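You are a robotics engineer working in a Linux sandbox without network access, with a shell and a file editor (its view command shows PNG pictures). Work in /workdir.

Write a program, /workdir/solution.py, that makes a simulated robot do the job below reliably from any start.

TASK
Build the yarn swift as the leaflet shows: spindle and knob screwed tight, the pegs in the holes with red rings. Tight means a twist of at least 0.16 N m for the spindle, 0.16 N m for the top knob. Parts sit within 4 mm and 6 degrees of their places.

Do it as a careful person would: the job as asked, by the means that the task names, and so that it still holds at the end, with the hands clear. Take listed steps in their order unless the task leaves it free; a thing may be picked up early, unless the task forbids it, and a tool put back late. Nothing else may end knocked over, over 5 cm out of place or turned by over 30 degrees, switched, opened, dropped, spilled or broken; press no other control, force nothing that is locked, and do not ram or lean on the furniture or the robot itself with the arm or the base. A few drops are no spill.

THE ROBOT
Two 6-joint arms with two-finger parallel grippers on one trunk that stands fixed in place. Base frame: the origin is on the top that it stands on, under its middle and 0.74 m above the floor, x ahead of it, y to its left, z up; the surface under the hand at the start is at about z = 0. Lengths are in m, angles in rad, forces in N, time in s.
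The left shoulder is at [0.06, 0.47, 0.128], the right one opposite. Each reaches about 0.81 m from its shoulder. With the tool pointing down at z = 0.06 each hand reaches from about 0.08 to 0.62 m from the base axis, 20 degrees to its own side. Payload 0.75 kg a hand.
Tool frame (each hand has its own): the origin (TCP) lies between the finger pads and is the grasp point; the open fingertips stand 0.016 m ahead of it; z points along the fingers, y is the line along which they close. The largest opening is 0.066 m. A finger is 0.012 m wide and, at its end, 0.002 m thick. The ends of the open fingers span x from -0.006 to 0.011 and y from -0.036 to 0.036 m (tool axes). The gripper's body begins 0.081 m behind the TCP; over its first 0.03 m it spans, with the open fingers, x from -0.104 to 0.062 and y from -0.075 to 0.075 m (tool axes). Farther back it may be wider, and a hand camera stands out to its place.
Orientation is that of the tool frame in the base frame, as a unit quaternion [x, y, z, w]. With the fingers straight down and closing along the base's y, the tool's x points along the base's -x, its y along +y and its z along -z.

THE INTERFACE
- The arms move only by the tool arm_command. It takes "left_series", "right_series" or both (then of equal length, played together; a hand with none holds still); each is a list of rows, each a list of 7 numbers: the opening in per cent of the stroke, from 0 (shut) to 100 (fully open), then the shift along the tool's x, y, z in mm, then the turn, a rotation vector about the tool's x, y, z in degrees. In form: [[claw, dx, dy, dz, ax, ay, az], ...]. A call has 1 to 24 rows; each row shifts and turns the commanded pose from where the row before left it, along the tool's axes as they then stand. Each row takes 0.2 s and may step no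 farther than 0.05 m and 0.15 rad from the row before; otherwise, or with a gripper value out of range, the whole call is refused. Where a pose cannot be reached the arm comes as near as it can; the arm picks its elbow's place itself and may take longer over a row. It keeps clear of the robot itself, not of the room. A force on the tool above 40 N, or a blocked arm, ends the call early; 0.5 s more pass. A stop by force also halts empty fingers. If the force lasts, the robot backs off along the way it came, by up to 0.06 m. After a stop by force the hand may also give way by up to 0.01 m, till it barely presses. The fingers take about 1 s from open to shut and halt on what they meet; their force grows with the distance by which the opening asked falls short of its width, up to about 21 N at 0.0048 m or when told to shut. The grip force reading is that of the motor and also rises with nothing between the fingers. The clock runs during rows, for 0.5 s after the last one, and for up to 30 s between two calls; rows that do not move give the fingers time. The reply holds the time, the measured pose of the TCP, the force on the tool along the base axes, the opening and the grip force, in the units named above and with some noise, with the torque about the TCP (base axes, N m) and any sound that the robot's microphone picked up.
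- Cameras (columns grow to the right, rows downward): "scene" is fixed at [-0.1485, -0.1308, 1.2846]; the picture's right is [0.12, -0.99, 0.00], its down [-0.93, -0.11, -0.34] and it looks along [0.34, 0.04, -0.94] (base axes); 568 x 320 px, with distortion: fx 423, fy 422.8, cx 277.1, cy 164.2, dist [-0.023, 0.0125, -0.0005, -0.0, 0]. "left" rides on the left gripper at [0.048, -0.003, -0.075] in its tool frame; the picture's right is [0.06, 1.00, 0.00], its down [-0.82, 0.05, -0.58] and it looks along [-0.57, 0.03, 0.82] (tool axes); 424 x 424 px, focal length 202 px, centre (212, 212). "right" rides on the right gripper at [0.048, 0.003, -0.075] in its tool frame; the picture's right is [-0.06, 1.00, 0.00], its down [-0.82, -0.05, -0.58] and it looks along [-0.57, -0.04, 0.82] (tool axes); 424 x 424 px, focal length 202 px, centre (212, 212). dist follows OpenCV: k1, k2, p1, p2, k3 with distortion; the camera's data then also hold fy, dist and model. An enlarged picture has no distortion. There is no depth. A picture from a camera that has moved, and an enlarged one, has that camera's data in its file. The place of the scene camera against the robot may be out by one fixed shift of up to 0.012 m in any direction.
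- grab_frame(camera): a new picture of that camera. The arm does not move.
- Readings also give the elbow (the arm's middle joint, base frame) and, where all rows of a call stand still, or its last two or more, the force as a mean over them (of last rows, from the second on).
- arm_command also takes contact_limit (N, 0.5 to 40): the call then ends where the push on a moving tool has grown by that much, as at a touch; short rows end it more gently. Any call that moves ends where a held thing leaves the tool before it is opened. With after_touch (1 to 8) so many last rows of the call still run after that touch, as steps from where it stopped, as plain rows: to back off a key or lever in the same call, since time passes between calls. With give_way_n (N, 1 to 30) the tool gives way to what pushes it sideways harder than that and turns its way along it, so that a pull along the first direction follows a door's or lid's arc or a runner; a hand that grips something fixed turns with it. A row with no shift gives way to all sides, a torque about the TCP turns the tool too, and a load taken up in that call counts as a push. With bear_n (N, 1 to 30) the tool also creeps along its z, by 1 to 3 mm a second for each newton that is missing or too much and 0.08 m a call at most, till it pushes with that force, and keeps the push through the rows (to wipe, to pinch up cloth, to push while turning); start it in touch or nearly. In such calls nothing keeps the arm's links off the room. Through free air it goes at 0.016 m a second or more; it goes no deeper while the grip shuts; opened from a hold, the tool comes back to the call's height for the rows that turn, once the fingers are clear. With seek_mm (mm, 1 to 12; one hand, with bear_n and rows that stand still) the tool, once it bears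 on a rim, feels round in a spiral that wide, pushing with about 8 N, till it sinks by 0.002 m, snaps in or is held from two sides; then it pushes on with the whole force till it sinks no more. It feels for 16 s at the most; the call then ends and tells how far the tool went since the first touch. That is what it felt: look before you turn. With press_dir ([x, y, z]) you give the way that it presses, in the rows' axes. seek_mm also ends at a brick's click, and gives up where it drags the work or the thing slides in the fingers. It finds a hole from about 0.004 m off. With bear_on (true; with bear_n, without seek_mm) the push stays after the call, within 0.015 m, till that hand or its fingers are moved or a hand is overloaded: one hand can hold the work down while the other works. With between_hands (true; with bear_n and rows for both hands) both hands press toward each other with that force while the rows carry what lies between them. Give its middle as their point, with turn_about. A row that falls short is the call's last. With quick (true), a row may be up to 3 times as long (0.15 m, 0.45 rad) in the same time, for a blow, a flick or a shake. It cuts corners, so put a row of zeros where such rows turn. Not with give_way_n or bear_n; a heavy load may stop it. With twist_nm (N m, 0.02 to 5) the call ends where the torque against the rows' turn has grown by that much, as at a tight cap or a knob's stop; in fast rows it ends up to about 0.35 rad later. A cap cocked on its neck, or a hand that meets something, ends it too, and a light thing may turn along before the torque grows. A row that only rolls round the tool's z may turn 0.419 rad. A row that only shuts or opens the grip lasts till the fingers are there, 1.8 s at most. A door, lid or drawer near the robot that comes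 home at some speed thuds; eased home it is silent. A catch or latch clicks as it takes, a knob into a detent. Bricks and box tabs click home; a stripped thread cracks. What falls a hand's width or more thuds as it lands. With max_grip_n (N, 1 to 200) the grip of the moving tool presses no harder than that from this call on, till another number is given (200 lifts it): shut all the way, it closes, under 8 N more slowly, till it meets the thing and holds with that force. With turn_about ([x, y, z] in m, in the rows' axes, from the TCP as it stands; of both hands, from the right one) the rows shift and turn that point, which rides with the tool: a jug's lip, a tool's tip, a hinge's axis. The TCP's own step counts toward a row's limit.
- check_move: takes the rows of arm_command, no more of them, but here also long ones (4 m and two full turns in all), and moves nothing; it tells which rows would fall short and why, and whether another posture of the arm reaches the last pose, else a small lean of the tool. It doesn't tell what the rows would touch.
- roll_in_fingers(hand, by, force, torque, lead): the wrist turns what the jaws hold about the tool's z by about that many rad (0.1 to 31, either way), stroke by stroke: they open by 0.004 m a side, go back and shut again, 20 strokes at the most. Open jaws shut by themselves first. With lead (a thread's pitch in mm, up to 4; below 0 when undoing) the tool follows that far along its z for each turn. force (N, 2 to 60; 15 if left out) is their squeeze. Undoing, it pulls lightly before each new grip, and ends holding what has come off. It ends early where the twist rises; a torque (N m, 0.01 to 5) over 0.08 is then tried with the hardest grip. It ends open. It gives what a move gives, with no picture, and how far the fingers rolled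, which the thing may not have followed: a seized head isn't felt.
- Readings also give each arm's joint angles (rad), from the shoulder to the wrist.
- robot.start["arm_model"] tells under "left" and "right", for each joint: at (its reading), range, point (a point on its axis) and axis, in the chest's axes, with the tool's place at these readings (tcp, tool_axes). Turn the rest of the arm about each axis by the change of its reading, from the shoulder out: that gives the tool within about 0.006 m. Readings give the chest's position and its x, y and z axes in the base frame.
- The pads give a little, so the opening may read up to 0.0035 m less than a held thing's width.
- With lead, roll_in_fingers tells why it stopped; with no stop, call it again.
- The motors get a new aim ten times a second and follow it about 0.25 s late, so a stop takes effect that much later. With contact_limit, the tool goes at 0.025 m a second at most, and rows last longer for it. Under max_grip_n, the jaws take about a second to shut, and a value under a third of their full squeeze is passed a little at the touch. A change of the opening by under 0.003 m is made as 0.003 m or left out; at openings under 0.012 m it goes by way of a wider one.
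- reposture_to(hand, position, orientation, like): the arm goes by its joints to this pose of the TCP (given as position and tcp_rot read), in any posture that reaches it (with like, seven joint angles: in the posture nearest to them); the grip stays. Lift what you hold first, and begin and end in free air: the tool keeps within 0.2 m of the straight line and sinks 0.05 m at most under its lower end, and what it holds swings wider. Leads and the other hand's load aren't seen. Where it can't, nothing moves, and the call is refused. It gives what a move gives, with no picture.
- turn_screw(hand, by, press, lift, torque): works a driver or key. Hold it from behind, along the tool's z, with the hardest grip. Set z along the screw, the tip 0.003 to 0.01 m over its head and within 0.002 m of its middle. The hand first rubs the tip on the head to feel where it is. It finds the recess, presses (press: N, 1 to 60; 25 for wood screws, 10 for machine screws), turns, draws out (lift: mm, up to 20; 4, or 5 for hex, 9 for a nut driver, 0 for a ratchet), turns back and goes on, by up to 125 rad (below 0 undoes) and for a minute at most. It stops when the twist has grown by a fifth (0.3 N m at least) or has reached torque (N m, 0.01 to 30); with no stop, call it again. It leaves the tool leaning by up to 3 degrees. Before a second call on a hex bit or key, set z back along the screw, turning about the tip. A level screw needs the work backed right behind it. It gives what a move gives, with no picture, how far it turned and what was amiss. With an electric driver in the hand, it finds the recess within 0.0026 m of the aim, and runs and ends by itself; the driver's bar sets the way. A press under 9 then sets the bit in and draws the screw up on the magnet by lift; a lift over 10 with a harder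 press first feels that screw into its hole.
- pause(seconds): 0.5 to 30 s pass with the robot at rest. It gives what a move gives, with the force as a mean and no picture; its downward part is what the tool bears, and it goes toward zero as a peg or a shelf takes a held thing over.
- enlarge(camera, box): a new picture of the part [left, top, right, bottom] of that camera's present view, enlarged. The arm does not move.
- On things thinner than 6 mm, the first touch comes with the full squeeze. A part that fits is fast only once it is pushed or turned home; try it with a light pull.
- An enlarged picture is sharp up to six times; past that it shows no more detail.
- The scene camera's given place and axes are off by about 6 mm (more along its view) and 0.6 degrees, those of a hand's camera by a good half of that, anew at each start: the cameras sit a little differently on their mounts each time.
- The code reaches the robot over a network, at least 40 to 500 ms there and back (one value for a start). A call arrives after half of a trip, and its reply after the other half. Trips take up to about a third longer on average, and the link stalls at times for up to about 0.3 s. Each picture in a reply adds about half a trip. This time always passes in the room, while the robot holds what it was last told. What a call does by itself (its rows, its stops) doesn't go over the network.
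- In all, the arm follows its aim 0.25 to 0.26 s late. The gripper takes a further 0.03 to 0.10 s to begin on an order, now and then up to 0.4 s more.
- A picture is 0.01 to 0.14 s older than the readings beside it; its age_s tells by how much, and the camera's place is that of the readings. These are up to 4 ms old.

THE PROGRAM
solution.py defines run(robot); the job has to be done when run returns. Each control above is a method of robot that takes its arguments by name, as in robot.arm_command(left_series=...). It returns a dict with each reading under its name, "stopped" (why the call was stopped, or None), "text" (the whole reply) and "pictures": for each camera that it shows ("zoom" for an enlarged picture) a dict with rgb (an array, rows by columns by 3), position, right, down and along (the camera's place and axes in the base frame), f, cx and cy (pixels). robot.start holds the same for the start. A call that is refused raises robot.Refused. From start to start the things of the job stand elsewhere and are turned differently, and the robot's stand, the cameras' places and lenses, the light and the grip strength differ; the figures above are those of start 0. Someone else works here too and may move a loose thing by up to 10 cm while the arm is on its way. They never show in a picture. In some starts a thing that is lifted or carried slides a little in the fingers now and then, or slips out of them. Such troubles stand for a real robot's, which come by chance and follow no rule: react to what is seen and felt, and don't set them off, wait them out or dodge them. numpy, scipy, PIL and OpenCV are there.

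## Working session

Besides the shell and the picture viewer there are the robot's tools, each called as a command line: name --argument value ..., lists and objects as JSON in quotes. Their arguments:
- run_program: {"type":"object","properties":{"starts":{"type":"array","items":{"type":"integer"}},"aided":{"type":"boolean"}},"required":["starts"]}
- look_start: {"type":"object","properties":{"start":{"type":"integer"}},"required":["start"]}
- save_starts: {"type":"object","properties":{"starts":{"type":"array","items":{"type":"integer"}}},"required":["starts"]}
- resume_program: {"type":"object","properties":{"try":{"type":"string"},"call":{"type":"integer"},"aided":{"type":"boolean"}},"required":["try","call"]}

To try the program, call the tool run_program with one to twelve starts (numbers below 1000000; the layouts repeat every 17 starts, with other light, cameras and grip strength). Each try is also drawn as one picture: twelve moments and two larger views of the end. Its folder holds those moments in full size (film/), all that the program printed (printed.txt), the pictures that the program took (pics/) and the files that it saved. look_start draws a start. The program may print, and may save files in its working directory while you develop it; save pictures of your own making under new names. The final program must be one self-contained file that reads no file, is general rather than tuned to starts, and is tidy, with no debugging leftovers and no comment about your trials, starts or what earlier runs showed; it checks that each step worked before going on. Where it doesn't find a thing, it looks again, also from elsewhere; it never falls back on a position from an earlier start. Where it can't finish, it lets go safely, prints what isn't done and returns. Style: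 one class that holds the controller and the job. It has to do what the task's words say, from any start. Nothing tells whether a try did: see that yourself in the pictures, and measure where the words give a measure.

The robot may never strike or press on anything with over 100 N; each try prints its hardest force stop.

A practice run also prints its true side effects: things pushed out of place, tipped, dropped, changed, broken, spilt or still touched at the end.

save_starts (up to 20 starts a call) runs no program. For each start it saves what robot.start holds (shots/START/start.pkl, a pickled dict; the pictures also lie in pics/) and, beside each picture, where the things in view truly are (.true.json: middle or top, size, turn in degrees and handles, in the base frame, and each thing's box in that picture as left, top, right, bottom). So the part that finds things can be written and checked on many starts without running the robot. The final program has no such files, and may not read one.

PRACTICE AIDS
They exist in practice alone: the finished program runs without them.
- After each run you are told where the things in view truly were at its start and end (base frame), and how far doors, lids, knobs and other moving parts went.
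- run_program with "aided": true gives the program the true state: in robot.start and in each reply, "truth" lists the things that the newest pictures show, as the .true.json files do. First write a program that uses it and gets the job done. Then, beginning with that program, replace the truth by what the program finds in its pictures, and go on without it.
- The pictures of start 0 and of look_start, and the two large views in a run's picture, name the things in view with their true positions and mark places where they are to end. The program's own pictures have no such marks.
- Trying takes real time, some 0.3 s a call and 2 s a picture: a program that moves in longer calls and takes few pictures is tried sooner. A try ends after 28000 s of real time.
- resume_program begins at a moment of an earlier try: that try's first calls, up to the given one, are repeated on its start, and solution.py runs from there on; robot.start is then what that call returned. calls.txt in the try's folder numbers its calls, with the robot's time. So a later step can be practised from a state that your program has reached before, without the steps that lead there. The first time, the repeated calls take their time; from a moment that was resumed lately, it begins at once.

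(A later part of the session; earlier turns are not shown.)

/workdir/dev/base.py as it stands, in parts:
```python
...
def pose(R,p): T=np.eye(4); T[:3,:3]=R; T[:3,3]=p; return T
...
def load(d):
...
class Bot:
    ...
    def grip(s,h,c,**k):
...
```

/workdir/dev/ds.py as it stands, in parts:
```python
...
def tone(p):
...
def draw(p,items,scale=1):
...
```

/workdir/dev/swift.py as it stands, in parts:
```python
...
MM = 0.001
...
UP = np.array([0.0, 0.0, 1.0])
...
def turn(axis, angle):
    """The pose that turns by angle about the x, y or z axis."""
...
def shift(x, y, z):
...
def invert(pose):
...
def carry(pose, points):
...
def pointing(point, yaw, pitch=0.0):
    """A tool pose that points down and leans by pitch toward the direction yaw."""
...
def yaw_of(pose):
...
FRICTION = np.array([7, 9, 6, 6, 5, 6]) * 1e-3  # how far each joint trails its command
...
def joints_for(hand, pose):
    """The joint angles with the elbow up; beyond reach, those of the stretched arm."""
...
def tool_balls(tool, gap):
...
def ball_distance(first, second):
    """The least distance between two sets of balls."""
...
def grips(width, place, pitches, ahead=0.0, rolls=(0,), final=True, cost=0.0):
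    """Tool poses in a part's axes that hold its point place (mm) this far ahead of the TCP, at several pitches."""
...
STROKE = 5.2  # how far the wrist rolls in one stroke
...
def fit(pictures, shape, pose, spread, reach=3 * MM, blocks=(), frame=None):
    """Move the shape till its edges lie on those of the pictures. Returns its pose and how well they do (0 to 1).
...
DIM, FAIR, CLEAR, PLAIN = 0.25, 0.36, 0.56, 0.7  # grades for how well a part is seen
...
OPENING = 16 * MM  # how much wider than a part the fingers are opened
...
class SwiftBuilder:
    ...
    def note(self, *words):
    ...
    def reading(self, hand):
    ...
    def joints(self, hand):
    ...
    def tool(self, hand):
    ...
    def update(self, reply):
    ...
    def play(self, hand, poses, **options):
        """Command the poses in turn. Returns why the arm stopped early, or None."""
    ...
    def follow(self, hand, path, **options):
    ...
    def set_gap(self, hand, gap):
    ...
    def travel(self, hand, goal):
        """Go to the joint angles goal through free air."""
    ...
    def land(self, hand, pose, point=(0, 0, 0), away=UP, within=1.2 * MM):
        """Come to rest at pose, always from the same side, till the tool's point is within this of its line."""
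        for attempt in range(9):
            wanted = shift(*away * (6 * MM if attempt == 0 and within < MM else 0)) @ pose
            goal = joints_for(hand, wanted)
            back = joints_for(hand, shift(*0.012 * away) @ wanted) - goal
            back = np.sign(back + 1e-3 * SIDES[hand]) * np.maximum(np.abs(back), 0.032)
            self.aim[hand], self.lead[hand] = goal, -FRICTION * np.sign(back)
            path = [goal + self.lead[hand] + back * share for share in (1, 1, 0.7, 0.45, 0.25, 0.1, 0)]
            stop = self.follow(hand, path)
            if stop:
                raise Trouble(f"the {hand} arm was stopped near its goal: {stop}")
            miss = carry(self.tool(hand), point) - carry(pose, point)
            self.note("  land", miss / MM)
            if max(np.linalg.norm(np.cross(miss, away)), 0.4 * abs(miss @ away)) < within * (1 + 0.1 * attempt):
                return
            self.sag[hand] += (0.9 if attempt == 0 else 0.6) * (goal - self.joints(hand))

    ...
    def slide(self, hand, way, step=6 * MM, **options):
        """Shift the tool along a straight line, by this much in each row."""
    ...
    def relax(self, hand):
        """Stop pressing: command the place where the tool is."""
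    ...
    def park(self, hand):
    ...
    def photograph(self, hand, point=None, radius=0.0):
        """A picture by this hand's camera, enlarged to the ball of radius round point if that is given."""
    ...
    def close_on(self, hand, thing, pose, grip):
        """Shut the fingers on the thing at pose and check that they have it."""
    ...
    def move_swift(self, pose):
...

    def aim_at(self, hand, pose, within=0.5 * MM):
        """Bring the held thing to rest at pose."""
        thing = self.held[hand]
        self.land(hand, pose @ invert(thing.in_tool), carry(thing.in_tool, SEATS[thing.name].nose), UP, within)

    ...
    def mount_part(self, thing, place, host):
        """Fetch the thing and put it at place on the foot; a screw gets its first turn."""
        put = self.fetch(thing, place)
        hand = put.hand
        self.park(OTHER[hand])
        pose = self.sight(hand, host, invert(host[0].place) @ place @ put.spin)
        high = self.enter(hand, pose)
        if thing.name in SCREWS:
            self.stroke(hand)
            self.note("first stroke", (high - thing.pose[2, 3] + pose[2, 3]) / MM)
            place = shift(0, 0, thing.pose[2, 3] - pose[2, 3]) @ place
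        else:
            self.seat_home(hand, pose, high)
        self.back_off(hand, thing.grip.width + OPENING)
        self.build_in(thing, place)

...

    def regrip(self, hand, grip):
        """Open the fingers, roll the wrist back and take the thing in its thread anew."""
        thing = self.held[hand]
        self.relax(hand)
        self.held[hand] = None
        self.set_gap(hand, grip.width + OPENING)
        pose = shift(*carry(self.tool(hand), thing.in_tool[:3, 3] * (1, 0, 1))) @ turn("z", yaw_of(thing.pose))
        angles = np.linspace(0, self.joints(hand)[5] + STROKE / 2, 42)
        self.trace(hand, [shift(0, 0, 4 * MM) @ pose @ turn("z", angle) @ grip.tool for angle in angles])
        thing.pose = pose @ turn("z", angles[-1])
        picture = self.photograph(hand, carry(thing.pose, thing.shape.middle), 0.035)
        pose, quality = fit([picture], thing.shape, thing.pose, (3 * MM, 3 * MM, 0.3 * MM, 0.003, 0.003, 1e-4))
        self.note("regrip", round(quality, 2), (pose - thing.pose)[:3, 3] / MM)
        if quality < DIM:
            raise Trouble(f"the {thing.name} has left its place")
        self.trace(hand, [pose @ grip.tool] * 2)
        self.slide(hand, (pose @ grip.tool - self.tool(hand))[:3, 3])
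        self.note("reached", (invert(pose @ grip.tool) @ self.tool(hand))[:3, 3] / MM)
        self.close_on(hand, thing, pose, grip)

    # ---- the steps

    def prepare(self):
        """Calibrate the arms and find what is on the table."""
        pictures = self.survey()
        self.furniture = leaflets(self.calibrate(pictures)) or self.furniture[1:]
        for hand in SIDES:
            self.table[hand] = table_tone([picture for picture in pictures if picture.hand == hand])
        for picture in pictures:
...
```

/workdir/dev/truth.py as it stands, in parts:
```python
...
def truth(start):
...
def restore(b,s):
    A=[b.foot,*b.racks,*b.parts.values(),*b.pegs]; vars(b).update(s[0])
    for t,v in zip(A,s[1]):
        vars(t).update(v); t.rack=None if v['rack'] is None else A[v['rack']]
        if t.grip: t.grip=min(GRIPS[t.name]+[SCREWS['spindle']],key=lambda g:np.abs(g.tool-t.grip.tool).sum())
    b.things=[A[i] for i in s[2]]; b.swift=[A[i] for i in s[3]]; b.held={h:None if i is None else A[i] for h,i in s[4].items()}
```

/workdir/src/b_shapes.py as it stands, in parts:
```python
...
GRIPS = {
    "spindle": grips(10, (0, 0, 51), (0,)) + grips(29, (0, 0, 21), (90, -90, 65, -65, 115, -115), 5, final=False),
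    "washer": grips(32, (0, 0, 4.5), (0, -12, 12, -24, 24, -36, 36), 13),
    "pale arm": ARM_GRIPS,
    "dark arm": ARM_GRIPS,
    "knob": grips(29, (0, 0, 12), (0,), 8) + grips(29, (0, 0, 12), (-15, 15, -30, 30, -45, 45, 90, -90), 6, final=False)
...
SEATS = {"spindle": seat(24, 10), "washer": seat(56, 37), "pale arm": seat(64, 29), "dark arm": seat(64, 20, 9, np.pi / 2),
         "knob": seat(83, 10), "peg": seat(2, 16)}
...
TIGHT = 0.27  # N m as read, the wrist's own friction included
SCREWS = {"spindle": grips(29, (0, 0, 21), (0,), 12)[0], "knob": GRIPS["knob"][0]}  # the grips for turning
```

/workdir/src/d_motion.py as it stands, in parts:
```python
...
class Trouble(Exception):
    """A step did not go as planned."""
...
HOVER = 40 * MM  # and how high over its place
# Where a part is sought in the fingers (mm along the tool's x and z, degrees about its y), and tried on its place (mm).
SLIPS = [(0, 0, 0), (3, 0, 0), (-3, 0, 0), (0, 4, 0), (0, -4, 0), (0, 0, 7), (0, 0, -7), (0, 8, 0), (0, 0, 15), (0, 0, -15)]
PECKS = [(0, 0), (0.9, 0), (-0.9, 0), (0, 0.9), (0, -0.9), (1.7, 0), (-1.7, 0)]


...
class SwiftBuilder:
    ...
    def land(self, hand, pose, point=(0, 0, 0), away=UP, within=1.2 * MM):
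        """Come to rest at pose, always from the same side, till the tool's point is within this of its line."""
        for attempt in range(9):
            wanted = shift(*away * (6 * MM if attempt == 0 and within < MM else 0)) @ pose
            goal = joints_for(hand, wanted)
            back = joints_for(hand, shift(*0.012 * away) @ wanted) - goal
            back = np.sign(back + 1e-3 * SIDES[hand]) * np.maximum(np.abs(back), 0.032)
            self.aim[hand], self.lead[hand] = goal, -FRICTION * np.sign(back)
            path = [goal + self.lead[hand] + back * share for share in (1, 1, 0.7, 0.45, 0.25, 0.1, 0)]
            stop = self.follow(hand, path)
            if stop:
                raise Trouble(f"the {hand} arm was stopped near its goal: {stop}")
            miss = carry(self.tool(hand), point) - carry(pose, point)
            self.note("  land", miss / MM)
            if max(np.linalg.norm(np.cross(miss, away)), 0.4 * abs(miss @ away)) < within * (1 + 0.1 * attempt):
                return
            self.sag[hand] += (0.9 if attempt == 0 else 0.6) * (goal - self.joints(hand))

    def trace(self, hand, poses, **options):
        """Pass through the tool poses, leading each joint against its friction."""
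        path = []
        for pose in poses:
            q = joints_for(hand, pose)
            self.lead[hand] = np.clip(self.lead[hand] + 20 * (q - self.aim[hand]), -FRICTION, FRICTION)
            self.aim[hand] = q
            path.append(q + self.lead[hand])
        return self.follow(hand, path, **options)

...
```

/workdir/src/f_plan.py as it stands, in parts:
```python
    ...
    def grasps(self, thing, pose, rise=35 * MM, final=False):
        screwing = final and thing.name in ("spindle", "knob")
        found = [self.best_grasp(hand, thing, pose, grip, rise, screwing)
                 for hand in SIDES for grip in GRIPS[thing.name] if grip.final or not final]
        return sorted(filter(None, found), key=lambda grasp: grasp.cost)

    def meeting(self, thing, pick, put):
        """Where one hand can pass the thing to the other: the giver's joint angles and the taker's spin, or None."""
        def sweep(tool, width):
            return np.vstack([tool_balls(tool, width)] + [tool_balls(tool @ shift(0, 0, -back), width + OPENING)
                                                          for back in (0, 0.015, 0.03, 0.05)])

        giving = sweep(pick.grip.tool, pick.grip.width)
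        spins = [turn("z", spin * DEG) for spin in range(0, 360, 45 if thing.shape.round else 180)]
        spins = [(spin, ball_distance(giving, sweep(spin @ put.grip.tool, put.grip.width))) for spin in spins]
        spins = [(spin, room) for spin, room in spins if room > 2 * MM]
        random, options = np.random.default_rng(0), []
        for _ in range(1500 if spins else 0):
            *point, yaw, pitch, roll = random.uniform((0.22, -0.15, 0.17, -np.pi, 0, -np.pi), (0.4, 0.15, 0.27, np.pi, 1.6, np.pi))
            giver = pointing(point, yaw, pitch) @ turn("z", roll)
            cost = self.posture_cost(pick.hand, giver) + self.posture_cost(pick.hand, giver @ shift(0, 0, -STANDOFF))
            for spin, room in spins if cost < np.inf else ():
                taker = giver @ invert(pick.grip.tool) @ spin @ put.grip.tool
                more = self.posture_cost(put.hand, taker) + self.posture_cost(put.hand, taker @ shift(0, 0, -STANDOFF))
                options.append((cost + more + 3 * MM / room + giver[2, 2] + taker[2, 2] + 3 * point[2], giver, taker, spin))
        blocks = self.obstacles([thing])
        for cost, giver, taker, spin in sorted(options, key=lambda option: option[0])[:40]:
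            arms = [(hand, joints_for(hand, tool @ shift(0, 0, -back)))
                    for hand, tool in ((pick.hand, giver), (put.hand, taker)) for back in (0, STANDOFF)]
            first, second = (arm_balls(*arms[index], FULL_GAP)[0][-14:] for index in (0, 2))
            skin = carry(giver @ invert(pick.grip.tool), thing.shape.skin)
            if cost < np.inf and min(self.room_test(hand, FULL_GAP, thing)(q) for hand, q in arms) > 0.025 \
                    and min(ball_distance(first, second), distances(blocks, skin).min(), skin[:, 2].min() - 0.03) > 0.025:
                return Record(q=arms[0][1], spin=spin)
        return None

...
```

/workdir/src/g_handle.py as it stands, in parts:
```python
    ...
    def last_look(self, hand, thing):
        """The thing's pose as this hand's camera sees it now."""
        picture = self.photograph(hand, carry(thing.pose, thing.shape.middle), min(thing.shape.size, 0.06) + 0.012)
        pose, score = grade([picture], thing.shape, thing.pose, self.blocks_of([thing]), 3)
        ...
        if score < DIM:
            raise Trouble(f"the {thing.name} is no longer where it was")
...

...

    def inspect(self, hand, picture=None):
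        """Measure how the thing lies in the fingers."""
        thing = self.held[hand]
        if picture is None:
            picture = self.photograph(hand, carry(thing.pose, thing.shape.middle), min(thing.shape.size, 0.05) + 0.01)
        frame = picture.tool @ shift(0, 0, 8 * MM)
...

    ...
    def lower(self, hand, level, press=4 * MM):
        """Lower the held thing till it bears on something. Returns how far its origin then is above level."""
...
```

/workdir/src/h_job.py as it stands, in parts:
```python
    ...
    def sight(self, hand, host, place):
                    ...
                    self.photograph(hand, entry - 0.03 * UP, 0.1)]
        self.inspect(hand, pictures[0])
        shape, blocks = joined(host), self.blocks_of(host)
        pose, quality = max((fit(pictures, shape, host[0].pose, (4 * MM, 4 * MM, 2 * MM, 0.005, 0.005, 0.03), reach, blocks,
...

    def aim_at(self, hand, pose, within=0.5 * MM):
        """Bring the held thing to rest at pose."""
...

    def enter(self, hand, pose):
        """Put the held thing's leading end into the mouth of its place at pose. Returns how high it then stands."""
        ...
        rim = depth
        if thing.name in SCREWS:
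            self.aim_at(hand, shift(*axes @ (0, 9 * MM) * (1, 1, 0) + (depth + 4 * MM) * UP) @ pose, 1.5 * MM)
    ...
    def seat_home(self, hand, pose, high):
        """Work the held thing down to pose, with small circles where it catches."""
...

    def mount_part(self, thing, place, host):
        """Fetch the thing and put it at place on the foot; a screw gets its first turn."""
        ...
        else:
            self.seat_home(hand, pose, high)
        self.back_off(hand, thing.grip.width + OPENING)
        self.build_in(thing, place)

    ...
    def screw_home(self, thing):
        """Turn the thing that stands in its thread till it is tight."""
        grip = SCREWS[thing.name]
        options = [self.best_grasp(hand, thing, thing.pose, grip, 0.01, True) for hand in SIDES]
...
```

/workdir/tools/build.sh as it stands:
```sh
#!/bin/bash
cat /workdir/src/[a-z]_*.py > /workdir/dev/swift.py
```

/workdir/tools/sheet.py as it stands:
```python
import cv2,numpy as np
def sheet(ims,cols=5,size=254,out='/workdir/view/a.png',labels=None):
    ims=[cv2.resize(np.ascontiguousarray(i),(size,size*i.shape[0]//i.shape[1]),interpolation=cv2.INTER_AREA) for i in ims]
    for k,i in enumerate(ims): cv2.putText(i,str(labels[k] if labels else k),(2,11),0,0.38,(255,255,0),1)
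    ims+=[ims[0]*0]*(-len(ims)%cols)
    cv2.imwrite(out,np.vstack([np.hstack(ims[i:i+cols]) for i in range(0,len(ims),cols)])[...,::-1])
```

```bash
cd /workdir; cat $(ls -d runs/* | tail -1)/out.txt | cut -c1-200
```

```text
resumed 62 119.0 119.4
62 119 ===== putting on the spindle real 0 cpu 0
67 134 detect foot 0.51 [ 234.1 -150.8   17.2   -1.9    0.4]
72 148 detect spindle 0.5 [ 257.5  210.7   15.3 -120.7   90.8]
72 148 way spindle left right 2.3
75 156 last look spindle 0.51 [-0.3   0.06  0.71  0.14 -0.81 -0.  ]
76 159   land [ 1.68 -1.39  0.98]
77 161   land [ 0.45  0.47 -1.18]
79 165 reached [1.59 2.43 0.18]
80 166 gap spindle 28.2
82 168 in hand spindle 0.53 [-1.55  0.36 -0.98  0.01 -0.33 -0.87]
86 180 last look spindle 0.63 [-1.31 -0.61  0.5   0.   -0.6  -0.09]
87 183   land [ 2.03 -0.24 -0.69]
88 185   land [ 0.75  0.45 -0.66]
91 190 reached [0.87 1.92 0.47]
92 192 gap spindle 9.0
98 203 in hand spindle 0.7 [-0.9   0.37 -2.96  0.38 -1.5   0.01]
102 212 in hand spindle 0.72 [-2.39  0.07 -4.36 -0.22  1.29  0.02]
102 212 sight 0.64 [-0.44 -0.75 -0.84] [ 0.23  0.14 -0.  ]
103 216   land [0.08 3.87 0.88]
104 218   land [ 0.14  1.09 -0.27]
105 220 rim 2.765585452545091
107 223   land [-0.72  0.21  5.66]
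108 226   land [0.15 0.37 0.1 ]
110 228 peck (0, 0) 0.49490674812687624 [0.9  1.79] [1.4, -1.8, 13.5]
112 232   land [-0.02  1.05  5.98]
113 234   land [ 0.55 -1.34 -0.08]
114 237   land [-0.68  0.52  0.43]
115 239   land [ 0.41 -0.68 -0.38]
116 241   land [ 0.06 -0.08 -1.63]
117 243 peck (0.9, 0) 0.6135132932173284 [2.23 2.17] [-0.3, -1.0, 10.1]
119 246   land [0.52 0.44 5.55]
120 249   land [-0.36 -0.67 -0.03]
121 251   land [-0.22 -0.36  1.46]
123 254 peck (-0.9, 0) 0.34230229781094523 [-0.32  0.87] [-0.4, -3.2, 11.5]
125 257   land [ 0.01 -0.49  6.25]
126 260   land [0.29 0.07 0.87]
128 262 peck (0, 0.9) 0.5594790965367593 [1.08 0.96] [0.7, -1.6, 12.1]
130 266   land [-1.24 -0.86  5.22]
131 268   land [1.98 1.27 0.59]
132 270   land [0.14 0.28 0.99]
134 273 peck (0, -0.9) 0.5678599845216348 [0.31 2.96] [1.6, -0.7, 12.0]
136 277   land [1.   1.34 5.67]
137 279   land [-0.79 -0.55  0.59]
138 281   land [-0.39 -1.07  0.83]
139 284   land [-0.79  0.35 -0.44]
140 286   land [-0.41  0.73  0.1 ]
141 288   land [-0.66  0.15 -1.03]
143 291 peck (1.7, 0) 1.867798648646224 [4.47 4.96] [2.6, 0.3, 10.3]
145 306 stroke None 2.63 0.05 [ 239.03 -149.14   78.95] [0.7, -1.3, 2.9] 8.7
145 306 first stroke 1.8722443214868323
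148 310 ===== tightening the spindle real 307 cpu 6
152 322 last look spindle 0.06 [ 5.06  0.9  -0.92  0.99  0.1   0.45]
152 322 EXC Traceback (most recent call last):
  File "/workdir/dev/harness.py", line 44, in run
    while (s:=b.steps_left()): s[0][1](*s[0][2])
                               ~~~~~~~^^^^^^^^^^
  File "/workdir/dev/swift.py", line 1594, in screw_home
    self.grasp(thing, hand, grip, best.spin)
    ~~~~~~~~~~^^^^^^^^^^^^^^^^^^^^^^^^^^^^^^
  File "/workdir/dev/swift.py", line 1340, in grasp
    pose = self.last_look(hand, thing) @ spin
           ~~~~~~~~~~~~~~^^^^^^^^^^^^^
  File "/workdir/dev/swift.py", line 1309, in last_look
    raise Trouble(f"the {thing.name} is no longer where it was")
swift.Trouble: the spindle is no longer where it was
```

```bash
cd /workdir; cat > /tmp/s1.py <<'EOF'
h='right'
def st(tag):
    c=joints_for(h,b.command[h]); r=joints_for(h,b.reading(h))
    b.note('%-8s'%tag,'pos',((b.tool(h)-T)[:3,3]/MM).round(1),'q-goal',((b.joints(h)-joints_for(h,T))*1000).round(1),'c-r',((c-r)*1000).round(1))
T=pointing([0.234,-0.15,0.10],-1.0)
b.park('left'); b.travel(h,joints_for(h,shift(0,0,.03)@T)); st('travel')
b.land(h,T,within=0.5*MM); st('land'); b.note('sag',b.sag[h]*1000,'lead',b.lead[h]*1000)
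for s in (0.5,1,2,4):
    b.update(b.robot.pause(seconds=s)); st('pause')
b.land(h,T,within=0.5*MM); st('land')
for i in range(6):
    b.slide(h,-3*MM*UP,3*MM); st('slide')
for i in range(3):
    b.update(b.robot.pause(seconds=1)); st('pause')
for i in range(6):
    b.slide(h,3*MM*UP,3*MM); st('up')
b.lead[h]*=0; b.aim[h]=b.joints(h)
for j in (0,1,2):
  for d in [2]*8+[-2]*14:
    b.aim[h][j]+=d*1e-3; b.follow(h,[b.aim[h]]); c=joints_for(h,b.command[h]); r=joints_for(h,b.reading(h)); print('%.1f'%((c-r)[j]*1000),end=' ',file=b.note.__closure__[1].cell_contents if 0 else open('steps.txt','a'))
  print(file=open('steps.txt','a'))
EOF
echo '{"script":"/tmp/s1.py"}' > dev/cfg.json; sed -n '106,110p' /dev/null; grep -E "^(10[5-9]|110|14[1-5]) " runs/023_start0/replies.txt | cut -c1-200
```

```text
105 arm_command 219.5 ('right', [0.2382, -0.1446, 0.0837], [1.6, -1.1, 13.8], [-0.22, 0.1, -0.03], 0.009) []
106 arm_command 221.0 ('right', [0.2363, -0.1485, 0.0906], [0.0, -0.3, 0.0], [0.08, 0.04, -0.02], 0.009) []
107 arm_command 223.3 ('right', [0.2329, -0.1387, 0.0923], [0.5, 0.1, 1.0], [-0.03, 0.0, 0.06], 0.009) []
108 arm_command 225.6 ('right', [0.2337, -0.1383, 0.0867], [-0.2, 0.4, 1.2], [-0.04, -0.01, 0.04], 0.009) []
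109 arm_command 227.1 ('right', [0.2336, -0.1377, 0.0833], [0.8, -0.6, 9.7], [-0.14, 0.04, -0.03], 0.009) []
110 arm_command 228.4 ('right', [0.2341, -0.1372, 0.0832], [1.4, -1.8, 13.5], [-0.23, 0.05, -0.06], 0.009) []
141 arm_command 288.3 ('right', [0.2343, -0.1378, 0.0856], [0.6, 0.0, 1.4], [-0.04, -0.02, 0.06], 0.009) []
142 arm_command 289.8 ('right', [0.2346, -0.1368, 0.0828], [-0.1, -2.2, 8.3], [-0.21, 0.1, 0.01], 0.009) []
143 arm_command 290.9 ('right', [0.2376, -0.1345, 0.0819], [2.6, 0.3, 10.3], [-0.2, 0.07, 0.01], 0.009) []
144 arm_command 301.0 ('right', [0.2273, -0.1386, 0.0807], [-2.2, -1.2, 1.9], [0.12, 0.0, 0.01], 0.009) []
145 arm_command 305.5 ('right', [0.2369, -0.1374, 0.0799], [0.7, -1.3, 2.9], [0.02, -0.06, 0.05], 0.0087) []
```

resume_program --try "022_start0" --call 62

```text
start 0: the program ran to its end; ended at 251 s after 95 calls; force stops 0; side effects: none; picture: runs/024_start0/film.png
truly, at the start (base frame, m): swift foot middle [0.237, -0.147, 0.017], turned 88.0 degrees; thick washer middle [0.53, 0.14, 0.004], turned -84.0 degrees; pale arm middle [0.417, -0.111, 0.021], turned -86.0 degrees; dark arm middle [0.481, -0.106, 0.021], turned -86.0 degrees; yarn peg middle [0.304, 0.094, 0.061], turned 70.0 degrees; yarn peg middle [0.27, 0.0, 0.061], turned 70.0 degrees; yarn peg middle [0.244, -0.303, 0.061], turned 115.0 degrees; yarn peg middle [0.287, -0.394, 0.061], turned 115.0 degrees; spindle middle [0.253, 0.215, 0.015], turned -112.0 degrees; top knob middle [0.389, -0.392, 0.012], turned -100.0 degrees; spindle rack middle [0.287, 0.047, 0.012], turned -110.0 degrees; arm rest middle [0.449, -0.108, 0.006], turned -86.0 degrees; peg holder middle [0.266, -0.349, 0.012], turned -65.0 degrees; leaflet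 middle [0.638, -0.136, 0.133], turned -87.0 degrees
truly, at the end (base frame, m): swift foot middle [0.237, -0.147, 0.017], turned 88.0 degrees; thick washer middle [0.53, 0.14, 0.004], turned -84.0 degrees; pale arm middle [0.417, -0.111, 0.021], turned -86.0 degrees; dark arm middle [0.481, -0.106, 0.021], turned -86.0 degrees; yarn peg middle [0.304, 0.094, 0.061], turned 70.0 degrees; yarn peg middle [0.27, 0.0, 0.061], turned 70.0 degrees; yarn peg middle [0.244, -0.303, 0.061], turned 115.0 degrees; yarn peg middle [0.287, -0.394, 0.061], turned 115.0 degrees; spindle middle [0.253, 0.215, 0.015], turned -112.0 degrees; top knob middle [0.389, -0.392, 0.012], turned -100.0 degrees; spindle rack middle [0.287, 0.047, 0.012], turned -110.0 degrees; peg holder middle [0.266, -0.349, 0.012], turned -65.0 degrees; arm rest middle [0.449, -0.108, 0.006], turned -86.0 degrees; iris middle [0.298, 0.53, 0.006], turned 90.0 degrees; eye white middle [0.298, 0.429, 0.006], turned -90.0 degrees; lid frame middle [0.413, 0.455, 0.015], turned -90.0 degrees
```

```bash
cd /workdir; d=$(ls -d runs/* | tail -1); cat $d/out.txt $d/steps.txt| cut -c1-200
```

```text
resumed 62 119.4 119.4
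64 129 travel   pos [ 1.9 -1.4 29.8] q-goal [ -5.9 -32.2 -64.6  -0.8 103.   -8.2] c-r [  6.9  -5.2 -12.2  -3.4  -2.3   9.5]
65 132   land [-0.93  2.02  5.89]
66 134   land [ 0.03 -0.38 -1.8 ]
67 136   land [ 0.89 -0.77 -0.34]
68 138   land [-0.11 -0.21  0.73]
68 138 land     pos [-0.1 -0.2  0.7] q-goal [ 1.9 -2.7  0.9 -3.8  0.1  0.2] c-r [ 4.8 -1.8 -7.5  5.4  4.7  4.8]
68 138 sag [ -0.25 -13.46 -12.56  -4.4    9.78  -1.04] lead [ 7.  9.  6.  6. -5.  6.]
69 140 pause    pos [-0.9 -0.3  0.1] q-goal [ 2.7 -2.   2.4 -1.6 -0.2  1.8] c-r [ 4.1 -2.5 -9.   3.2  4.9  3.2]
70 142 pause    pos [-1.1 -0.4 -0.1] q-goal [ 3.  -2.3  3.5 -1.7 -1.   2.2] c-r [  3.7  -2.2 -10.1   3.2   5.8   2.8]
71 145 pause    pos [-1.3 -0.5 -0.6] q-goal [ 2.3 -1.   3.6  0.6 -0.3  0.5] c-r [  4.5  -3.5 -10.1   1.    5.1   4.5]
72 150 pause    pos [-1.6 -0.7 -1.1] q-goal [ 2.8 -1.3  5.8  0.6 -2.3  1. ] c-r [  4.   -3.2 -12.3   1.    7.    4. ]
73 152   land [-0.69  0.33  6.75]
74 154   land [ 0.55 -0.09  0.24]
75 156   land [0.2  1.11 0.27]
76 159   land [ 0.38  0.19 -0.98]
76 159 land     pos [ 0.4  0.2 -1. ] q-goal [ 0.1  0.1  3.4 -1.6 -7.3 -2.5] c-r [ 3.8 -6.9 -3.4  5.7  5.4  6. ]
77 160 slide    pos [-0.4  0.2 -3.9] q-goal [  1.    4.    8.7   0.6 -14.5  -0.7] c-r [ 2.9 -6.8 -3.   3.5  3.   4.2]
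78 161 slide    pos [-0.5  0.7 -6.7] q-goal [  1.8   9.2  12.4   0.5 -23.3   0.3] c-r [ 2.  -7.8 -1.2  3.6  2.2  3.2]
79 162 slide    pos [-1.  -0.4 -9.4] q-goal [  0.6   9.3  22.2   2.8 -33.3  -3.7] c-r [ 3.3 -3.8 -5.6  1.3  2.6  7.2]
80 163 slide    pos [ -1.   -0.  -12.5] q-goal [  1.1  14.8  26.2   2.7 -42.8  -3.1] c-r [ 2.8 -5.  -4.4  1.4  2.5  6.6]
81 164 slide    pos [ -0.8   0.4 -14.9] q-goal [  1.1  19.6  28.6   2.7 -50.   -3. ] c-r [ 2.8 -5.4 -1.5  1.4  0.1  6.5]
82 165 slide    pos [ -1.    0.2 -18.8] q-goal [  1.5  24.8  36.1   2.6 -62.7  -2.6] c-r [ 2.4 -6.2 -3.8  1.5  3.2  6. ]
83 167 pause    pos [ -1.2   0.  -19.2] q-goal [  1.7  24.7  37.8   2.6 -64.3  -2.3] c-r [ 2.2 -6.  -5.6  1.5  4.7  5.8]
84 169 pause    pos [ -1.5   0.1 -19.4] q-goal [  3.6  24.8  38.3   0.2 -64.9   0.8] c-r [ 0.2 -6.1 -6.1  3.9  5.4  2.7]
85 171 pause    pos [ -1.6  -0.  -19.7] q-goal [  2.5  25.8  38.1   2.6 -63.7  -1.5] c-r [ 1.3 -7.1 -5.9  1.5  4.1  4.9]
86 172 up       pos [ -2.1  -1.4 -17.9] q-goal [  2.   23.5  34.6   2.8 -49.9  -2.2] c-r [  1.9 -27.3 -19.5   1.3  10.    5.6]
87 173 up       pos [ -1.9  -1.4 -14.2] q-goal [  2.6  17.   29.3   0.5 -40.1  -0.6] c-r [  1.3 -25.2 -19.5   3.6   9.8   4. ]
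88 174 up       pos [ -2.2  -1.5 -10.8] q-goal [  1.8  12.9  22.6   2.9 -27.3  -2.5] c-r [  2.  -25.3 -18.1   1.2   6.6   5.9]
89 176 up       pos [-2.2 -1.3 -8.6] q-goal [  2.1  10.2  17.8   2.9 -19.8  -2.3] c-r [  1.8 -26.8 -18.6   1.2   8.7   5.7]
90 177 up       pos [-2.3 -1.4 -4.9] q-goal [ 2.2  4.7 11.6  2.9 -8.1 -2.3] c-r [  1.7 -25.4 -18.    1.2   6.6   5.7]
91 178 up       pos [-2.1 -1.1 -1.4] q-goal [ 2.1  1.   3.7  3.   3.5 -2.5] c-r [  1.8 -25.8 -15.6   1.1   4.6   5.9]
-1.4 0.6 2.1 4.1 6.1 7.8 6.2 7.7 5.5 3.1 1.1 -0.8 -2.8 -5.0 -6.8 -8.8 -6.9 -8.9 -7.9 -6.0 -6.6 -5.0 
-12.0 -11.5 -9.5 -7.5 -5.1 -3.0 -8.4 -7.4 -9.4 -11.4 -13.4 -15.7 -17.1 -19.6 -21.5 -23.0 -24.8 -26.4 -28.3 -27.6 -29.7 -29.9 
-4.1 -1.4 0.8 1.9 -3.4 -5.7 -4.8 -1.5 -4.1 -6.4 -8.2 -9.5 -12.2 -8.4 -7.2 -9.2 -11.2 -11.6 -10.5 -10.5 -8.5 -9.6 
```

```bash
cd /workdir; cat >> dev/ds.py <<'EOF'
def pic(run,n):
    d=glob.glob(f'/workdir/runs/{run}*')[0] if '/' not in str(run) else run
    p=Record(**pickle.load(open(f'{d}/p/{n}.pkl','rb'))); p.rgb=cv2.imdecode(p.rgb,1); return tone(p)
def show(run,ns,over=True,cols=4,size=300,scale=2):
    ims=[]
    for n in ns:
        p=pic(run,n); ims.append(draw(p,[(SHAPES[k],T) for k,T in p.things] if over else [],scale))
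    sheet(ims,cols,size,labels=ns)
EOF
cat > /tmp/v.py <<'EOF'
from dev.ds import *
a=sys.argv; show(a[1],[int(x) for x in a[2].split(',')],over=int(a[3]) if len(a)>3 else 1,cols=int(a[4]) if len(a)>4 else 3,size=int(a[5]) if len(a)>5 else 400)
EOF
ls runs/023_start0/p; tools/py /tmp/v.py 023 82,86,98,101,102,152 1
```

```text
101.pkl
102.pkl
152.pkl
65.pkl
67.pkl
70.pkl
72.pkl
75.pkl
82.pkl
86.pkl
98.pkl
```

View /workdir/view/a.png

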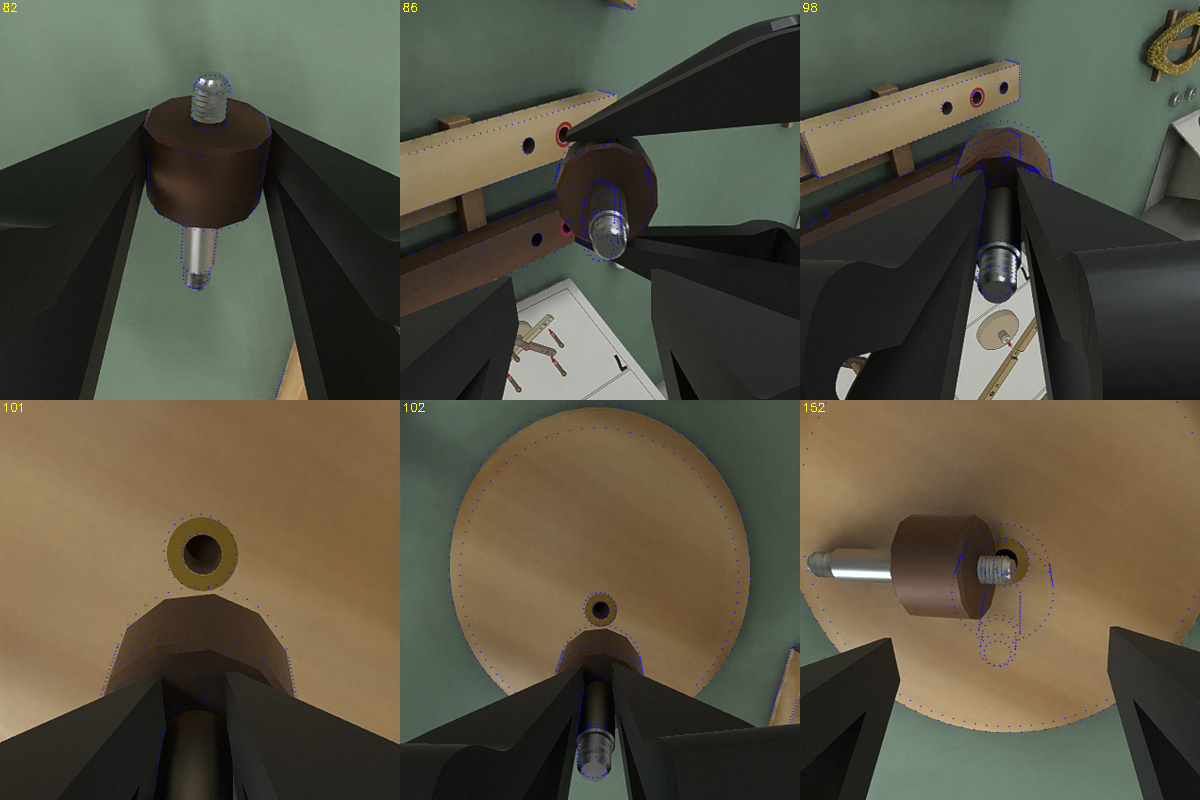

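```bash
cd /workdir; cat > /tmp/t9.py <<'EOF'
from dev.ds import *
def sweep(tool, width):
    return np.vstack([tool_balls(tool, width)] + [tool_balls(tool @ shift(0, 0, -back), width + OPENING) for back in (0, 0.015, 0.03, 0.05)])
for ah in (12,14):
  put=grips(29,(0,0,21),(0,),ah)[0]
  for z in (21,17,14):
    for ahead in (5,10):
      print(ah,z,ahead,end=': ')
      for p in (90,105,120,135):
        g=grips(29,(0,0,z),(p,),ahead)[0]
        print(p,np.array([ball_distance(sweep(g.tool,g.width),sweep(turn('z',s*DEG)@put.tool,put.width))*1000 for s in (0,90,180)]).round(1),end=' ')
      print()
EOF
tools/py /tmp/t9.py
```

```text
12 21 5: 90 [-6.3  1.9 -5.6] 105 [-4.6  3.6 -5.9] 120 [-4.6  5.1 -3.8] 135 [-5.   5.5 -3.5] 
12 21 10: 90 [-4.5  1.9 -6.5] 105 [-4.7  3.9 -3.8] 120 [-2.9  4.7 -2.3] 135 [-4.3  5.9 -2.8] 
12 17 5: 90 [-5.5  2.9 -4.7] 105 [-4.   4.5 -4.9] 120 [-4.7  5.6 -3.2] 135 [-3.1  6.1 -3.9] 
12 17 10: 90 [-3.1  2.9 -3.9] 105 [-4.2  4.6 -4.3] 120 [-2.4  5.8 -1.6] 135 [-2.9  6.9 -1.6] 
12 14 5: 90 [-4.9  3.7 -3.2] 105 [-2.6  5.  -3.1] 120 [-2.8  6.  -2. ] 135 [-2.5  7.2 -2.5] 
12 14 10: 90 [-2.6  4.1 -3.3] 105 [-2.7  5.3 -2.4] 120 [-2.   6.6 -2. ] 135 [-2.1  7.9 -2.1] 
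14 21 5: 90 [-6.8  2.3 -5.5] 105 [-3.7  3.9 -4.1] 120 [-4.5  5.2 -2.8] 135 [-3.9  5.8 -4. ] 
14 21 10: 90 [-3.8  2.3 -4.9] 105 [-4.3  4.4 -3.7] 120 [-3.4  5.3 -2.5] 135 [-2.4  6.5 -2.9] 
14 17 5: 90 [-4.9  3.6 -3.6] 105 [-3.3  4.8 -4. ] 120 [-2.9  5.9 -2.6] 135 [-2.6  6.8 -2. ] 
14 17 10: 90 [-3.1  3.7 -3.9] 105 [-2.6  5.  -2.3] 120 [-2.2  6.2 -1.4] 135 [-2.2  7.5 -2.2] 
14 14 5: 90 [-3.9  4.1 -2.5] 105 [-2.6  5.6 -2.6] 120 [-2.6  6.6 -2.6] 135 [-1.9  8.2 -1.9] 
14 14 10: 90 [-1.8  4.5 -1.8] 105 [-2.3  5.6 -2.1] 120 [-1.1  7.4 -1.1] 135 [-0.3  9.  -0.3] 
```

```bash
cd /workdir; python - <<'EOF'
def sub(p,a,b):
    p='/workdir/'+p; s=open(p).read(); assert a in s,(p,a); open(p,'w').write(s.replace(a,b))
sub('src/b_shapes.py','''grips(10, (0, 0, 51), (0,)) + grips(29, (0, 0, 21), (90, -90, 65, -65, 115, -115), 5, final=False)''','''grips(29, (0, 0, 21), (0,), 13) + grips(29, (0, 0, 17), (90, -90, 108, -108, 125, -125), 5, final=False)''')
sub('src/b_shapes.py','''SCREWS = {"spindle": grips(29, (0, 0, 21), (0,), 12)[0], "knob": GRIPS["knob"][0]}  # the grips for turning''','''SCREWS = ("spindle", "knob")''')
sub('dev/truth.py',"+[SCREWS['spindle']]","")
sub('src/h_job.py','grip = SCREWS[thing.name]','grip = GRIPS[thing.name][0]')
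sub('src/f_plan.py','thing.name in ("spindle", "knob")','thing.name in SCREWS')
sub('src/f_plan.py','+ 3 * MM / room +','+ 4 * MM / room +')
sub('src/d_motion.py','np.clip(self.lead[hand] + 20 * (q - self.aim[hand]), -FRICTION, FRICTION)','np.clip(15 * (q - self.aim[hand]), -FRICTION, FRICTION)')
sub('src/d_motion.py','(1, 1, 0.7, 0.45, 0.25, 0.1, 0)]','(1, 1, 0.7, 0.45, 0.25, 0.1, 0, 0)]')
sub('src/g_handle.py','''    def inspect(self, hand, picture=None):''','''    def inspect(self, hand):''')
sub('src/g_handle.py','''        if picture is None:
            picture = self''','''        picture = self''')
sub('src/h_job.py','''        self.inspect(hand, pictures[0])
''','''        self.inspect(hand)
''')
s=open('/workdir/src/h_job.py').read()
a=s.index('    def enter('); b=s.index('    def mount_part')
s=s[:a]+'''    def work_down(self, hand, pose, goal, radii):
        """Lower the held thing to less than goal above pose, feeling round in circles where it catches."""
        thing = self.held[hand]
        high = self.lower(hand, pose[2, 3])
        self.note("lower", high / MM, goal / MM, (thing.pose - pose)[:2, 3] / MM, self.state[f"{hand}_force"])
        for radius in radii:
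            if high < goal:
                break
            centre = shift(0, 0, high - 2.5 * MM) @ pose @ invert(thing.in_tool)
            self.trace(hand, [shift(radius * MM * np.cos(angle), radius * MM * np.sin(angle), 0) @ centre
                              for angle in np.arange(14) * np.pi / 6])
            self.note("  circle", (thing.pose - pose)[:3, 3] / MM, self.state[f"{hand}_force"])
            high = self.lower(hand, pose[2, 3])
            self.note("wiggle", radius, high / MM, (thing.pose - pose)[:2, 3] / MM, self.state[f"{hand}_force"])
        if high > goal:
            raise Trouble(f"the {thing.name} does not go into its place")
        return high

    def enter(self, hand, pose):
        """Bring the held thing from above to pose; a screw only into the mouth of its thread."""
        thing = self.held[hand]
        rim, goal = SEATS[thing.name].depth, 2.5 * MM
        if thing.name in SCREWS:
            aside = (pose @ invert(thing.in_tool))[:3, 1] * (9 * MM, 9 * MM, 0)
            self.aim_at(hand, shift(*aside + (rim + 5 * MM) * UP) @ pose, 2 * MM)
            rim = self.lower(hand, pose[2, 3])
            goal = rim - 1.3 * MM
            self.note("rim", rim / MM, (thing.pose - pose)[:2, 3] / MM)
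            self.slide(hand, 15 * MM * UP)
        self.aim_at(hand, shift(0, 0, rim + 2.5 * MM) @ pose)
        return self.work_down(hand, pose, goal, (0.8, 1.5, 2.2, 3))

'''+s[b:]
s=s.replace('''        else:
            self.seat_home(hand, pose, high)
''','')
open('/workdir/src/h_job.py','w').write(s)
sub('src/d_motion.py',''', and tried on its place (mm).''','.')
sub('src/d_motion.py','''PECKS = [(0, 0), (0.9, 0), (-0.9, 0), (0, 0.9), (0, -0.9), (1.7, 0), (-1.7, 0)]
''','')
EOF
cat > tools/ed.py <<'EOF'
def sub(p,a,b,n=1):
    p='/workdir/src/'+p+'.py' if '/' not in p else '/workdir/'+p; s=open(p).read(); assert s.count(a)>=1,(p,a); assert n==0 or s.count(a)==n,(p,a,s.count(a)); open(p,'w').write(s.replace(a,b))
def between(p,a,b,new):
    p='/workdir/src/'+p+'.py'; s=open(p).read(); i=s.index(a); j=s.index(b,i) if b else len(s); open(p,'w').write(s[:i]+new+s[j:])
EOF
echo '{"steps":2}' > dev/cfg.json; tools/build.sh
```

```text
(no output)
```

resume_program --try "022_start0" --call 62

```text
start 0: the program ran to its end; ended at 460 s after 130 calls; force stops 0; side effects: none; picture: runs/025_start0/film.png
truly, at the start (base frame, m): swift foot middle [0.237, -0.147, 0.017], turned 88.0 degrees; thick washer middle [0.53, 0.14, 0.004], turned -84.0 degrees; pale arm middle [0.417, -0.111, 0.021], turned -86.0 degrees; dark arm middle [0.481, -0.106, 0.021], turned -86.0 degrees; yarn peg middle [0.304, 0.094, 0.061], turned 70.0 degrees; yarn peg middle [0.27, 0.0, 0.061], turned 70.0 degrees; yarn peg middle [0.244, -0.303, 0.061], turned 115.0 degrees; yarn peg middle [0.287, -0.394, 0.061], turned 115.0 degrees; spindle middle [0.253, 0.215, 0.015], turned -112.0 degrees; top knob middle [0.389, -0.392, 0.012], turned -100.0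 degrees; spindle rack middle [0.287, 0.047, 0.012], turned -110.0 degrees; arm rest middle [0.449, -0.108, 0.006], turned -86.0 degrees; peg holder middle [0.266, -0.349, 0.012], turned -65.0 degrees; leaflet middle [0.638, -0.136, 0.133], turned -87.0 degrees
truly, at the end (base frame, m): swift foot middle [0.238, -0.165, 0.017], turned -29.0 degrees; thick washer middle [0.53, 0.14, 0.004], turned -84.0 degrees; pale arm middle [0.417, -0.111, 0.021], turned -86.0 degrees; dark arm middle [0.481, -0.106, 0.021], turned -86.0 degrees; yarn peg middle [0.304, 0.094, 0.061], turned 70.0 degrees; yarn peg middle [0.27, 0.0, 0.061], turned 70.0 degrees; yarn peg middle [0.244, -0.303, 0.061], turned 115.0 degrees; yarn peg middle [0.287, -0.394, 0.061], turned 115.0 degrees; spindle middle [0.238, -0.165, 0.059], turned 149.0 degrees; top knob middle [0.389, -0.392, 0.012], turned -100.0 degrees; peg holder middle [0.266, -0.349, 0.012], turned -65.0 degrees; spindle rack middle [0.287, 0.047, 0.012], turned -110.0 degrees; arm rest middle [0.449, -0.108, 0.006], turned -86.0 degrees; iris middle [0.298, 0.53, 0.006], turned 90.0 degrees; eye white middle [0.298, 0.429, 0.006], turned -90.0 degrees; lid frame middle [0.413, 0.455, 0.015], turned -90.0 degrees
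```

```bash
cd /workdir; d=$(ls -d runs/* | tail -1); cat $d/out.txt | cut -c1-200 | head -120
```

```text
resumed 62 119.4 119.4
62 119 ===== putting on the spindle real 0 cpu 0
67 134 detect foot 0.44 [ 233.9 -150.8   17.5   -2.7    0.4]
72 147 detect spindle 0.5 [ 257.5  210.6   15.2 -100.5   90.5]
72 147 way spindle left right 2.6
75 155 last look spindle 0.49 [-0.33  0.23  0.59 -0.02 -1.05 -0.  ]
76 158   land [ 1.93 -0.49  0.79]
77 161   land [ 0.04 -0.51 -0.55]
78 163 reached [ 0.99  2.09 -0.3 ]
79 165 gap spindle 28.2
81 167 in hand spindle 0.55 [-1.24  0.18 -1.01  0.   -1.41  0.14]
85 177 last look spindle 0.69 [-1.68 -0.17  0.73  0.29 -0.23 -0.28]
86 181   land [2.29 1.1  1.32]
87 183   land [-0.49 -0.5   0.16]
89 187 reached [ 1.92 -2.28  0.48]
90 188 gap spindle 28.5
96 200 in hand spindle 0.71 [-2.26  0.08 -0.03 -0.21 -0.77 -0.  ]
101 208 in hand spindle 0.68 [-2.58  0.02  0.26 -0.19 -0.78 -0.  ]
101 208 sight 0.64 [-0.   -0.64 -0.95] [ 0.22  0.09 -0.  ]
102 213   land [0.53 1.34 0.14]
104 216 rim 9.665249144562068 [ 7.29 -5.86]
106 220   land [0.32 2.87 7.74]
107 222   land [ 0.12 -1.07 -0.37]
108 224   land [-0.74  0.3   0.12]
109 227   land [-0.    1.32  0.01]
110 230   land [-0.76 -0.3  -2.18]
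111 232   land [ 0.61 -0.01 -0.4 ]
113 235 lower 8.049552249011255 8.365249144562068 [1.99 1.44] [-0.9, -0.9, 8.5]
115 246 stroke None 2.59 0.04 [ 234.78 -148.1    64.19] [0.0, 3.5, 2.5] 28.2
115 246 first stroke 1.690341820726117
118 251 ===== tightening the spindle real 177 cpu 4
121 261 last look spindle 0.57 [ 0.13 -1.93  1.06  0.09  0.41 -0.23]
122 264   land [-0.27  1.    0.8 ]
124 268 reached [ 0.62 -0.58  0.1 ]
125 269 gap spindle 28.799999999999997
127 280 stroke None 2.6 0.06 [ 235.67 -154.5    62.77] [-1.3, -0.6, 2.1] 28.799999999999997
127 280 height 5.484999636375224
132 293 regrip 0.62 [-0.45  1.1  -0.43]
134 296 reached [1.21 0.38 1.84]
135 298 gap spindle 28.799999999999997
137 310 stroke None 2.6 0.1 [ 234.7  -155.02   60.77] [-0.7, -1.3, -2.1] 28.799999999999997
137 310 height 4.544754374986418
142 323 regrip 0.62 [ 0.08  0.8  -0.39]
144 326 reached [ 1.11 -0.6   0.81]
145 328 gap spindle 28.799999999999997
147 338 stroke None 2.6 0.08 [ 233.06 -156.89   61.42] [0.2, -0.7, -2.2] 28.5
147 338 height 3.541381984792206
152 351 regrip 0.62 [ 0.09  1.33 -0.36]
154 354 reached [ 0.5  -1.28  0.19]
155 355 gap spindle 28.5
157 366 stroke None 2.59 0.07 [ 232.33 -158.89   60.9 ] [-0.3, -1.1, -2.4] 28.5
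157 366 height 2.812522221919498
162 378 regrip 0.55 [-0.18 -0.86 -0.31]
164 382 reached [-0.84  0.63  2.31]
165 383 gap spindle 28.2
167 396 stroke None 2.59 0.07 [ 233.06 -162.67   58.22] [1.5, 0.0, -0.3] 28.2
167 396 height 1.8651582274514833
172 409 regrip 0.39 [-0.11 -2.32 -0.14]
174 412 reached [-0.73 -0.81  0.49]
175 413 gap spindle 28.2
177 425 stroke None 2.59 0.11 [ 231.57 -164.46   63.85] [1.9, 0.5, -0.7] 28.2
177 425 height 0.8092009348443819
182 437 regrip 0.36 [ 1.67 -2.24 -0.23]
184 440 reached [-0.42  0.22  1.46]
185 442 gap spindle 28.2
187 454 stop right stopped in row 9 (right hand): the torque grew by the amount asked; the commanded pose is now the measured one
187 454 stroke stopped in row 9 (right hand): the torque grew by the amount 1.3 -0.24 [ 233.93 -168.3    64.32] [-0.8, -0.7, 1.1] 28.2
188 455   inch 0.28 7.4 64.16252760874674
189 456   inch 0.29 4.7 64.14806268217932
189 456 height -0.002547980979091674
192 460 ===== putting on the washer real 519 cpu 5
```

```bash
cd /workdir; cat > /tmp/e.py <<'EOF'
from tools.ed import *
sub('d_motion','(0.9 if attempt == 0 else 0.6) * (goal','max(0.9 / (1 + attempt), 0.3) * (goal')
sub('h_job','within=0.5 * MM):','within=0.7 * MM):')
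between('h_job','    def regrip(','    # ---- the steps','''    def regrip(self, hand, grip):
        """Open the fingers, roll the wrist back and take the thing in its thread anew."""
        thing = self.held[hand]
        x, y, _ = carry(self.tool(hand), thing.in_tool[:3, 3] * (1, 0, 1))
        self.move_swift(shift(x, y, self.foot.pose[2, 3]) @ turn("z", yaw_of(self.foot.pose)))
        self.relax(hand)
        self.held[hand] = None
        self.set_gap(hand, grip.width + OPENING)
        back = -STROKE / 2 - self.joints(hand)[5]
        self.aim[hand][5] += back
        self.play(hand, [self.command[hand] @ turn("z", angle) for angle in np.linspace(0, back, 16)[1:]])
        picture = self.photograph(hand, carry(thing.pose, thing.shape.middle), 0.04)
        pose, quality = fit([picture], thing.shape, thing.pose, (3 * MM, 3 * MM, 0.3 * MM, 0.003, 0.003, 1e-4))
        self.note("regrip", round(quality, 2), (pose - thing.pose)[:3, 3] / MM)
        if quality < DIM:
            raise Trouble(f"the {thing.name} has left its place")
        pose = shift(*pose[:3, 3]) @ turn("z", yaw_of(self.tool(hand)) - yaw_of(grip.tool))
        self.trace(hand, [shift(0, 0, height * MM) @ pose @ grip.tool for height in (3, 6, 6, 4, 2, 1, 0)])
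        self.note("reached", (invert(pose @ grip.tool) @ self.tool(hand))[:3, 3] / MM)
        self.close_on(hand, thing, pose, grip)

''')
sub('h_job','''            self.note("first stroke", (high - thing.pose[2, 3] + pose[2, 3]) / MM)
''','''            self.note("first stroke", (high - thing.pose[2, 3] + pose[2, 3]) / MM)
            if thing.pose[2, 3] - pose[2, 3] > high - 0.6 * MM:
                raise Trouble(f"the thread of the {thing.name} does not catch")
''')
EOF
tools/py /tmp/e.py; echo '{"steps":5}' > dev/cfg.json; tools/build.sh
```

```text
(no output)
```

resume_program --try "025_start0" --call 192

```text
start 0: the program ran to its end; ended at 637 s after 81 calls; force stops 0; side effects: none; picture: runs/026_start0/film.png
truly, at the start (base frame, m): swift foot middle [0.237, -0.147, 0.017], turned 88.0 degrees; thick washer middle [0.53, 0.14, 0.004], turned -84.0 degrees; pale arm middle [0.417, -0.111, 0.021], turned -86.0 degrees; dark arm middle [0.481, -0.106, 0.021], turned -86.0 degrees; yarn peg middle [0.304, 0.094, 0.061], turned 70.0 degrees; yarn peg middle [0.27, 0.0, 0.061], turned 70.0 degrees; yarn peg middle [0.244, -0.303, 0.061], turned 115.0 degrees; yarn peg middle [0.287, -0.394, 0.061], turned 115.0 degrees; spindle middle [0.253, 0.215, 0.015], turned -112.0 degrees; top knob middle [0.389, -0.392, 0.012], turned -100.0 degrees; spindle rack middle [0.287, 0.047, 0.012], turned -110.0 degrees; arm rest middle [0.449, -0.108, 0.006], turned -86.0 degrees; peg holder middle [0.266, -0.349, 0.012], turned -65.0 degrees; leaflet middle [0.638, -0.136, 0.133], turned -87.0 degrees
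truly, at the end (base frame, m): swift foot middle [0.238, -0.165, 0.017], turned -29.0 degrees; thick washer middle [0.62, 0.123, 0.004], turned -72.0 degrees; pale arm middle [0.417, -0.111, 0.021], turned -86.0 degrees; dark arm middle [0.481, -0.106, 0.021], turned -86.0 degrees; yarn peg middle [0.304, 0.094, 0.061], turned 70.0 degrees; yarn peg middle [0.27, 0.0, 0.061], turned 70.0 degrees; yarn peg middle [0.244, -0.303, 0.061], turned 115.0 degrees; yarn peg middle [0.287, -0.394, 0.061], turned 115.0 degrees; spindle middle [0.238, -0.165, 0.059], turned 149.0 degrees; top knob middle [0.389, -0.392, 0.012], turned -100.0 degrees; spindle rack middle [0.287, 0.047, 0.012], turned -110.0 degrees; arm rest middle [0.449, -0.108, 0.006], turned -86.0 degrees; lid frame middle [0.413, 0.455, 0.015], turned -90.0 degrees; frame rest middle [0.413, 0.455, 0.005], turned -90.0 degrees; peg holder middle [0.266, -0.349, 0.012], turned -65.0 degrees; leaflet middle [0.638, -0.136, 0.133], turned -87.0 degrees
273 Trouble('the washer is no longer where it was')
```

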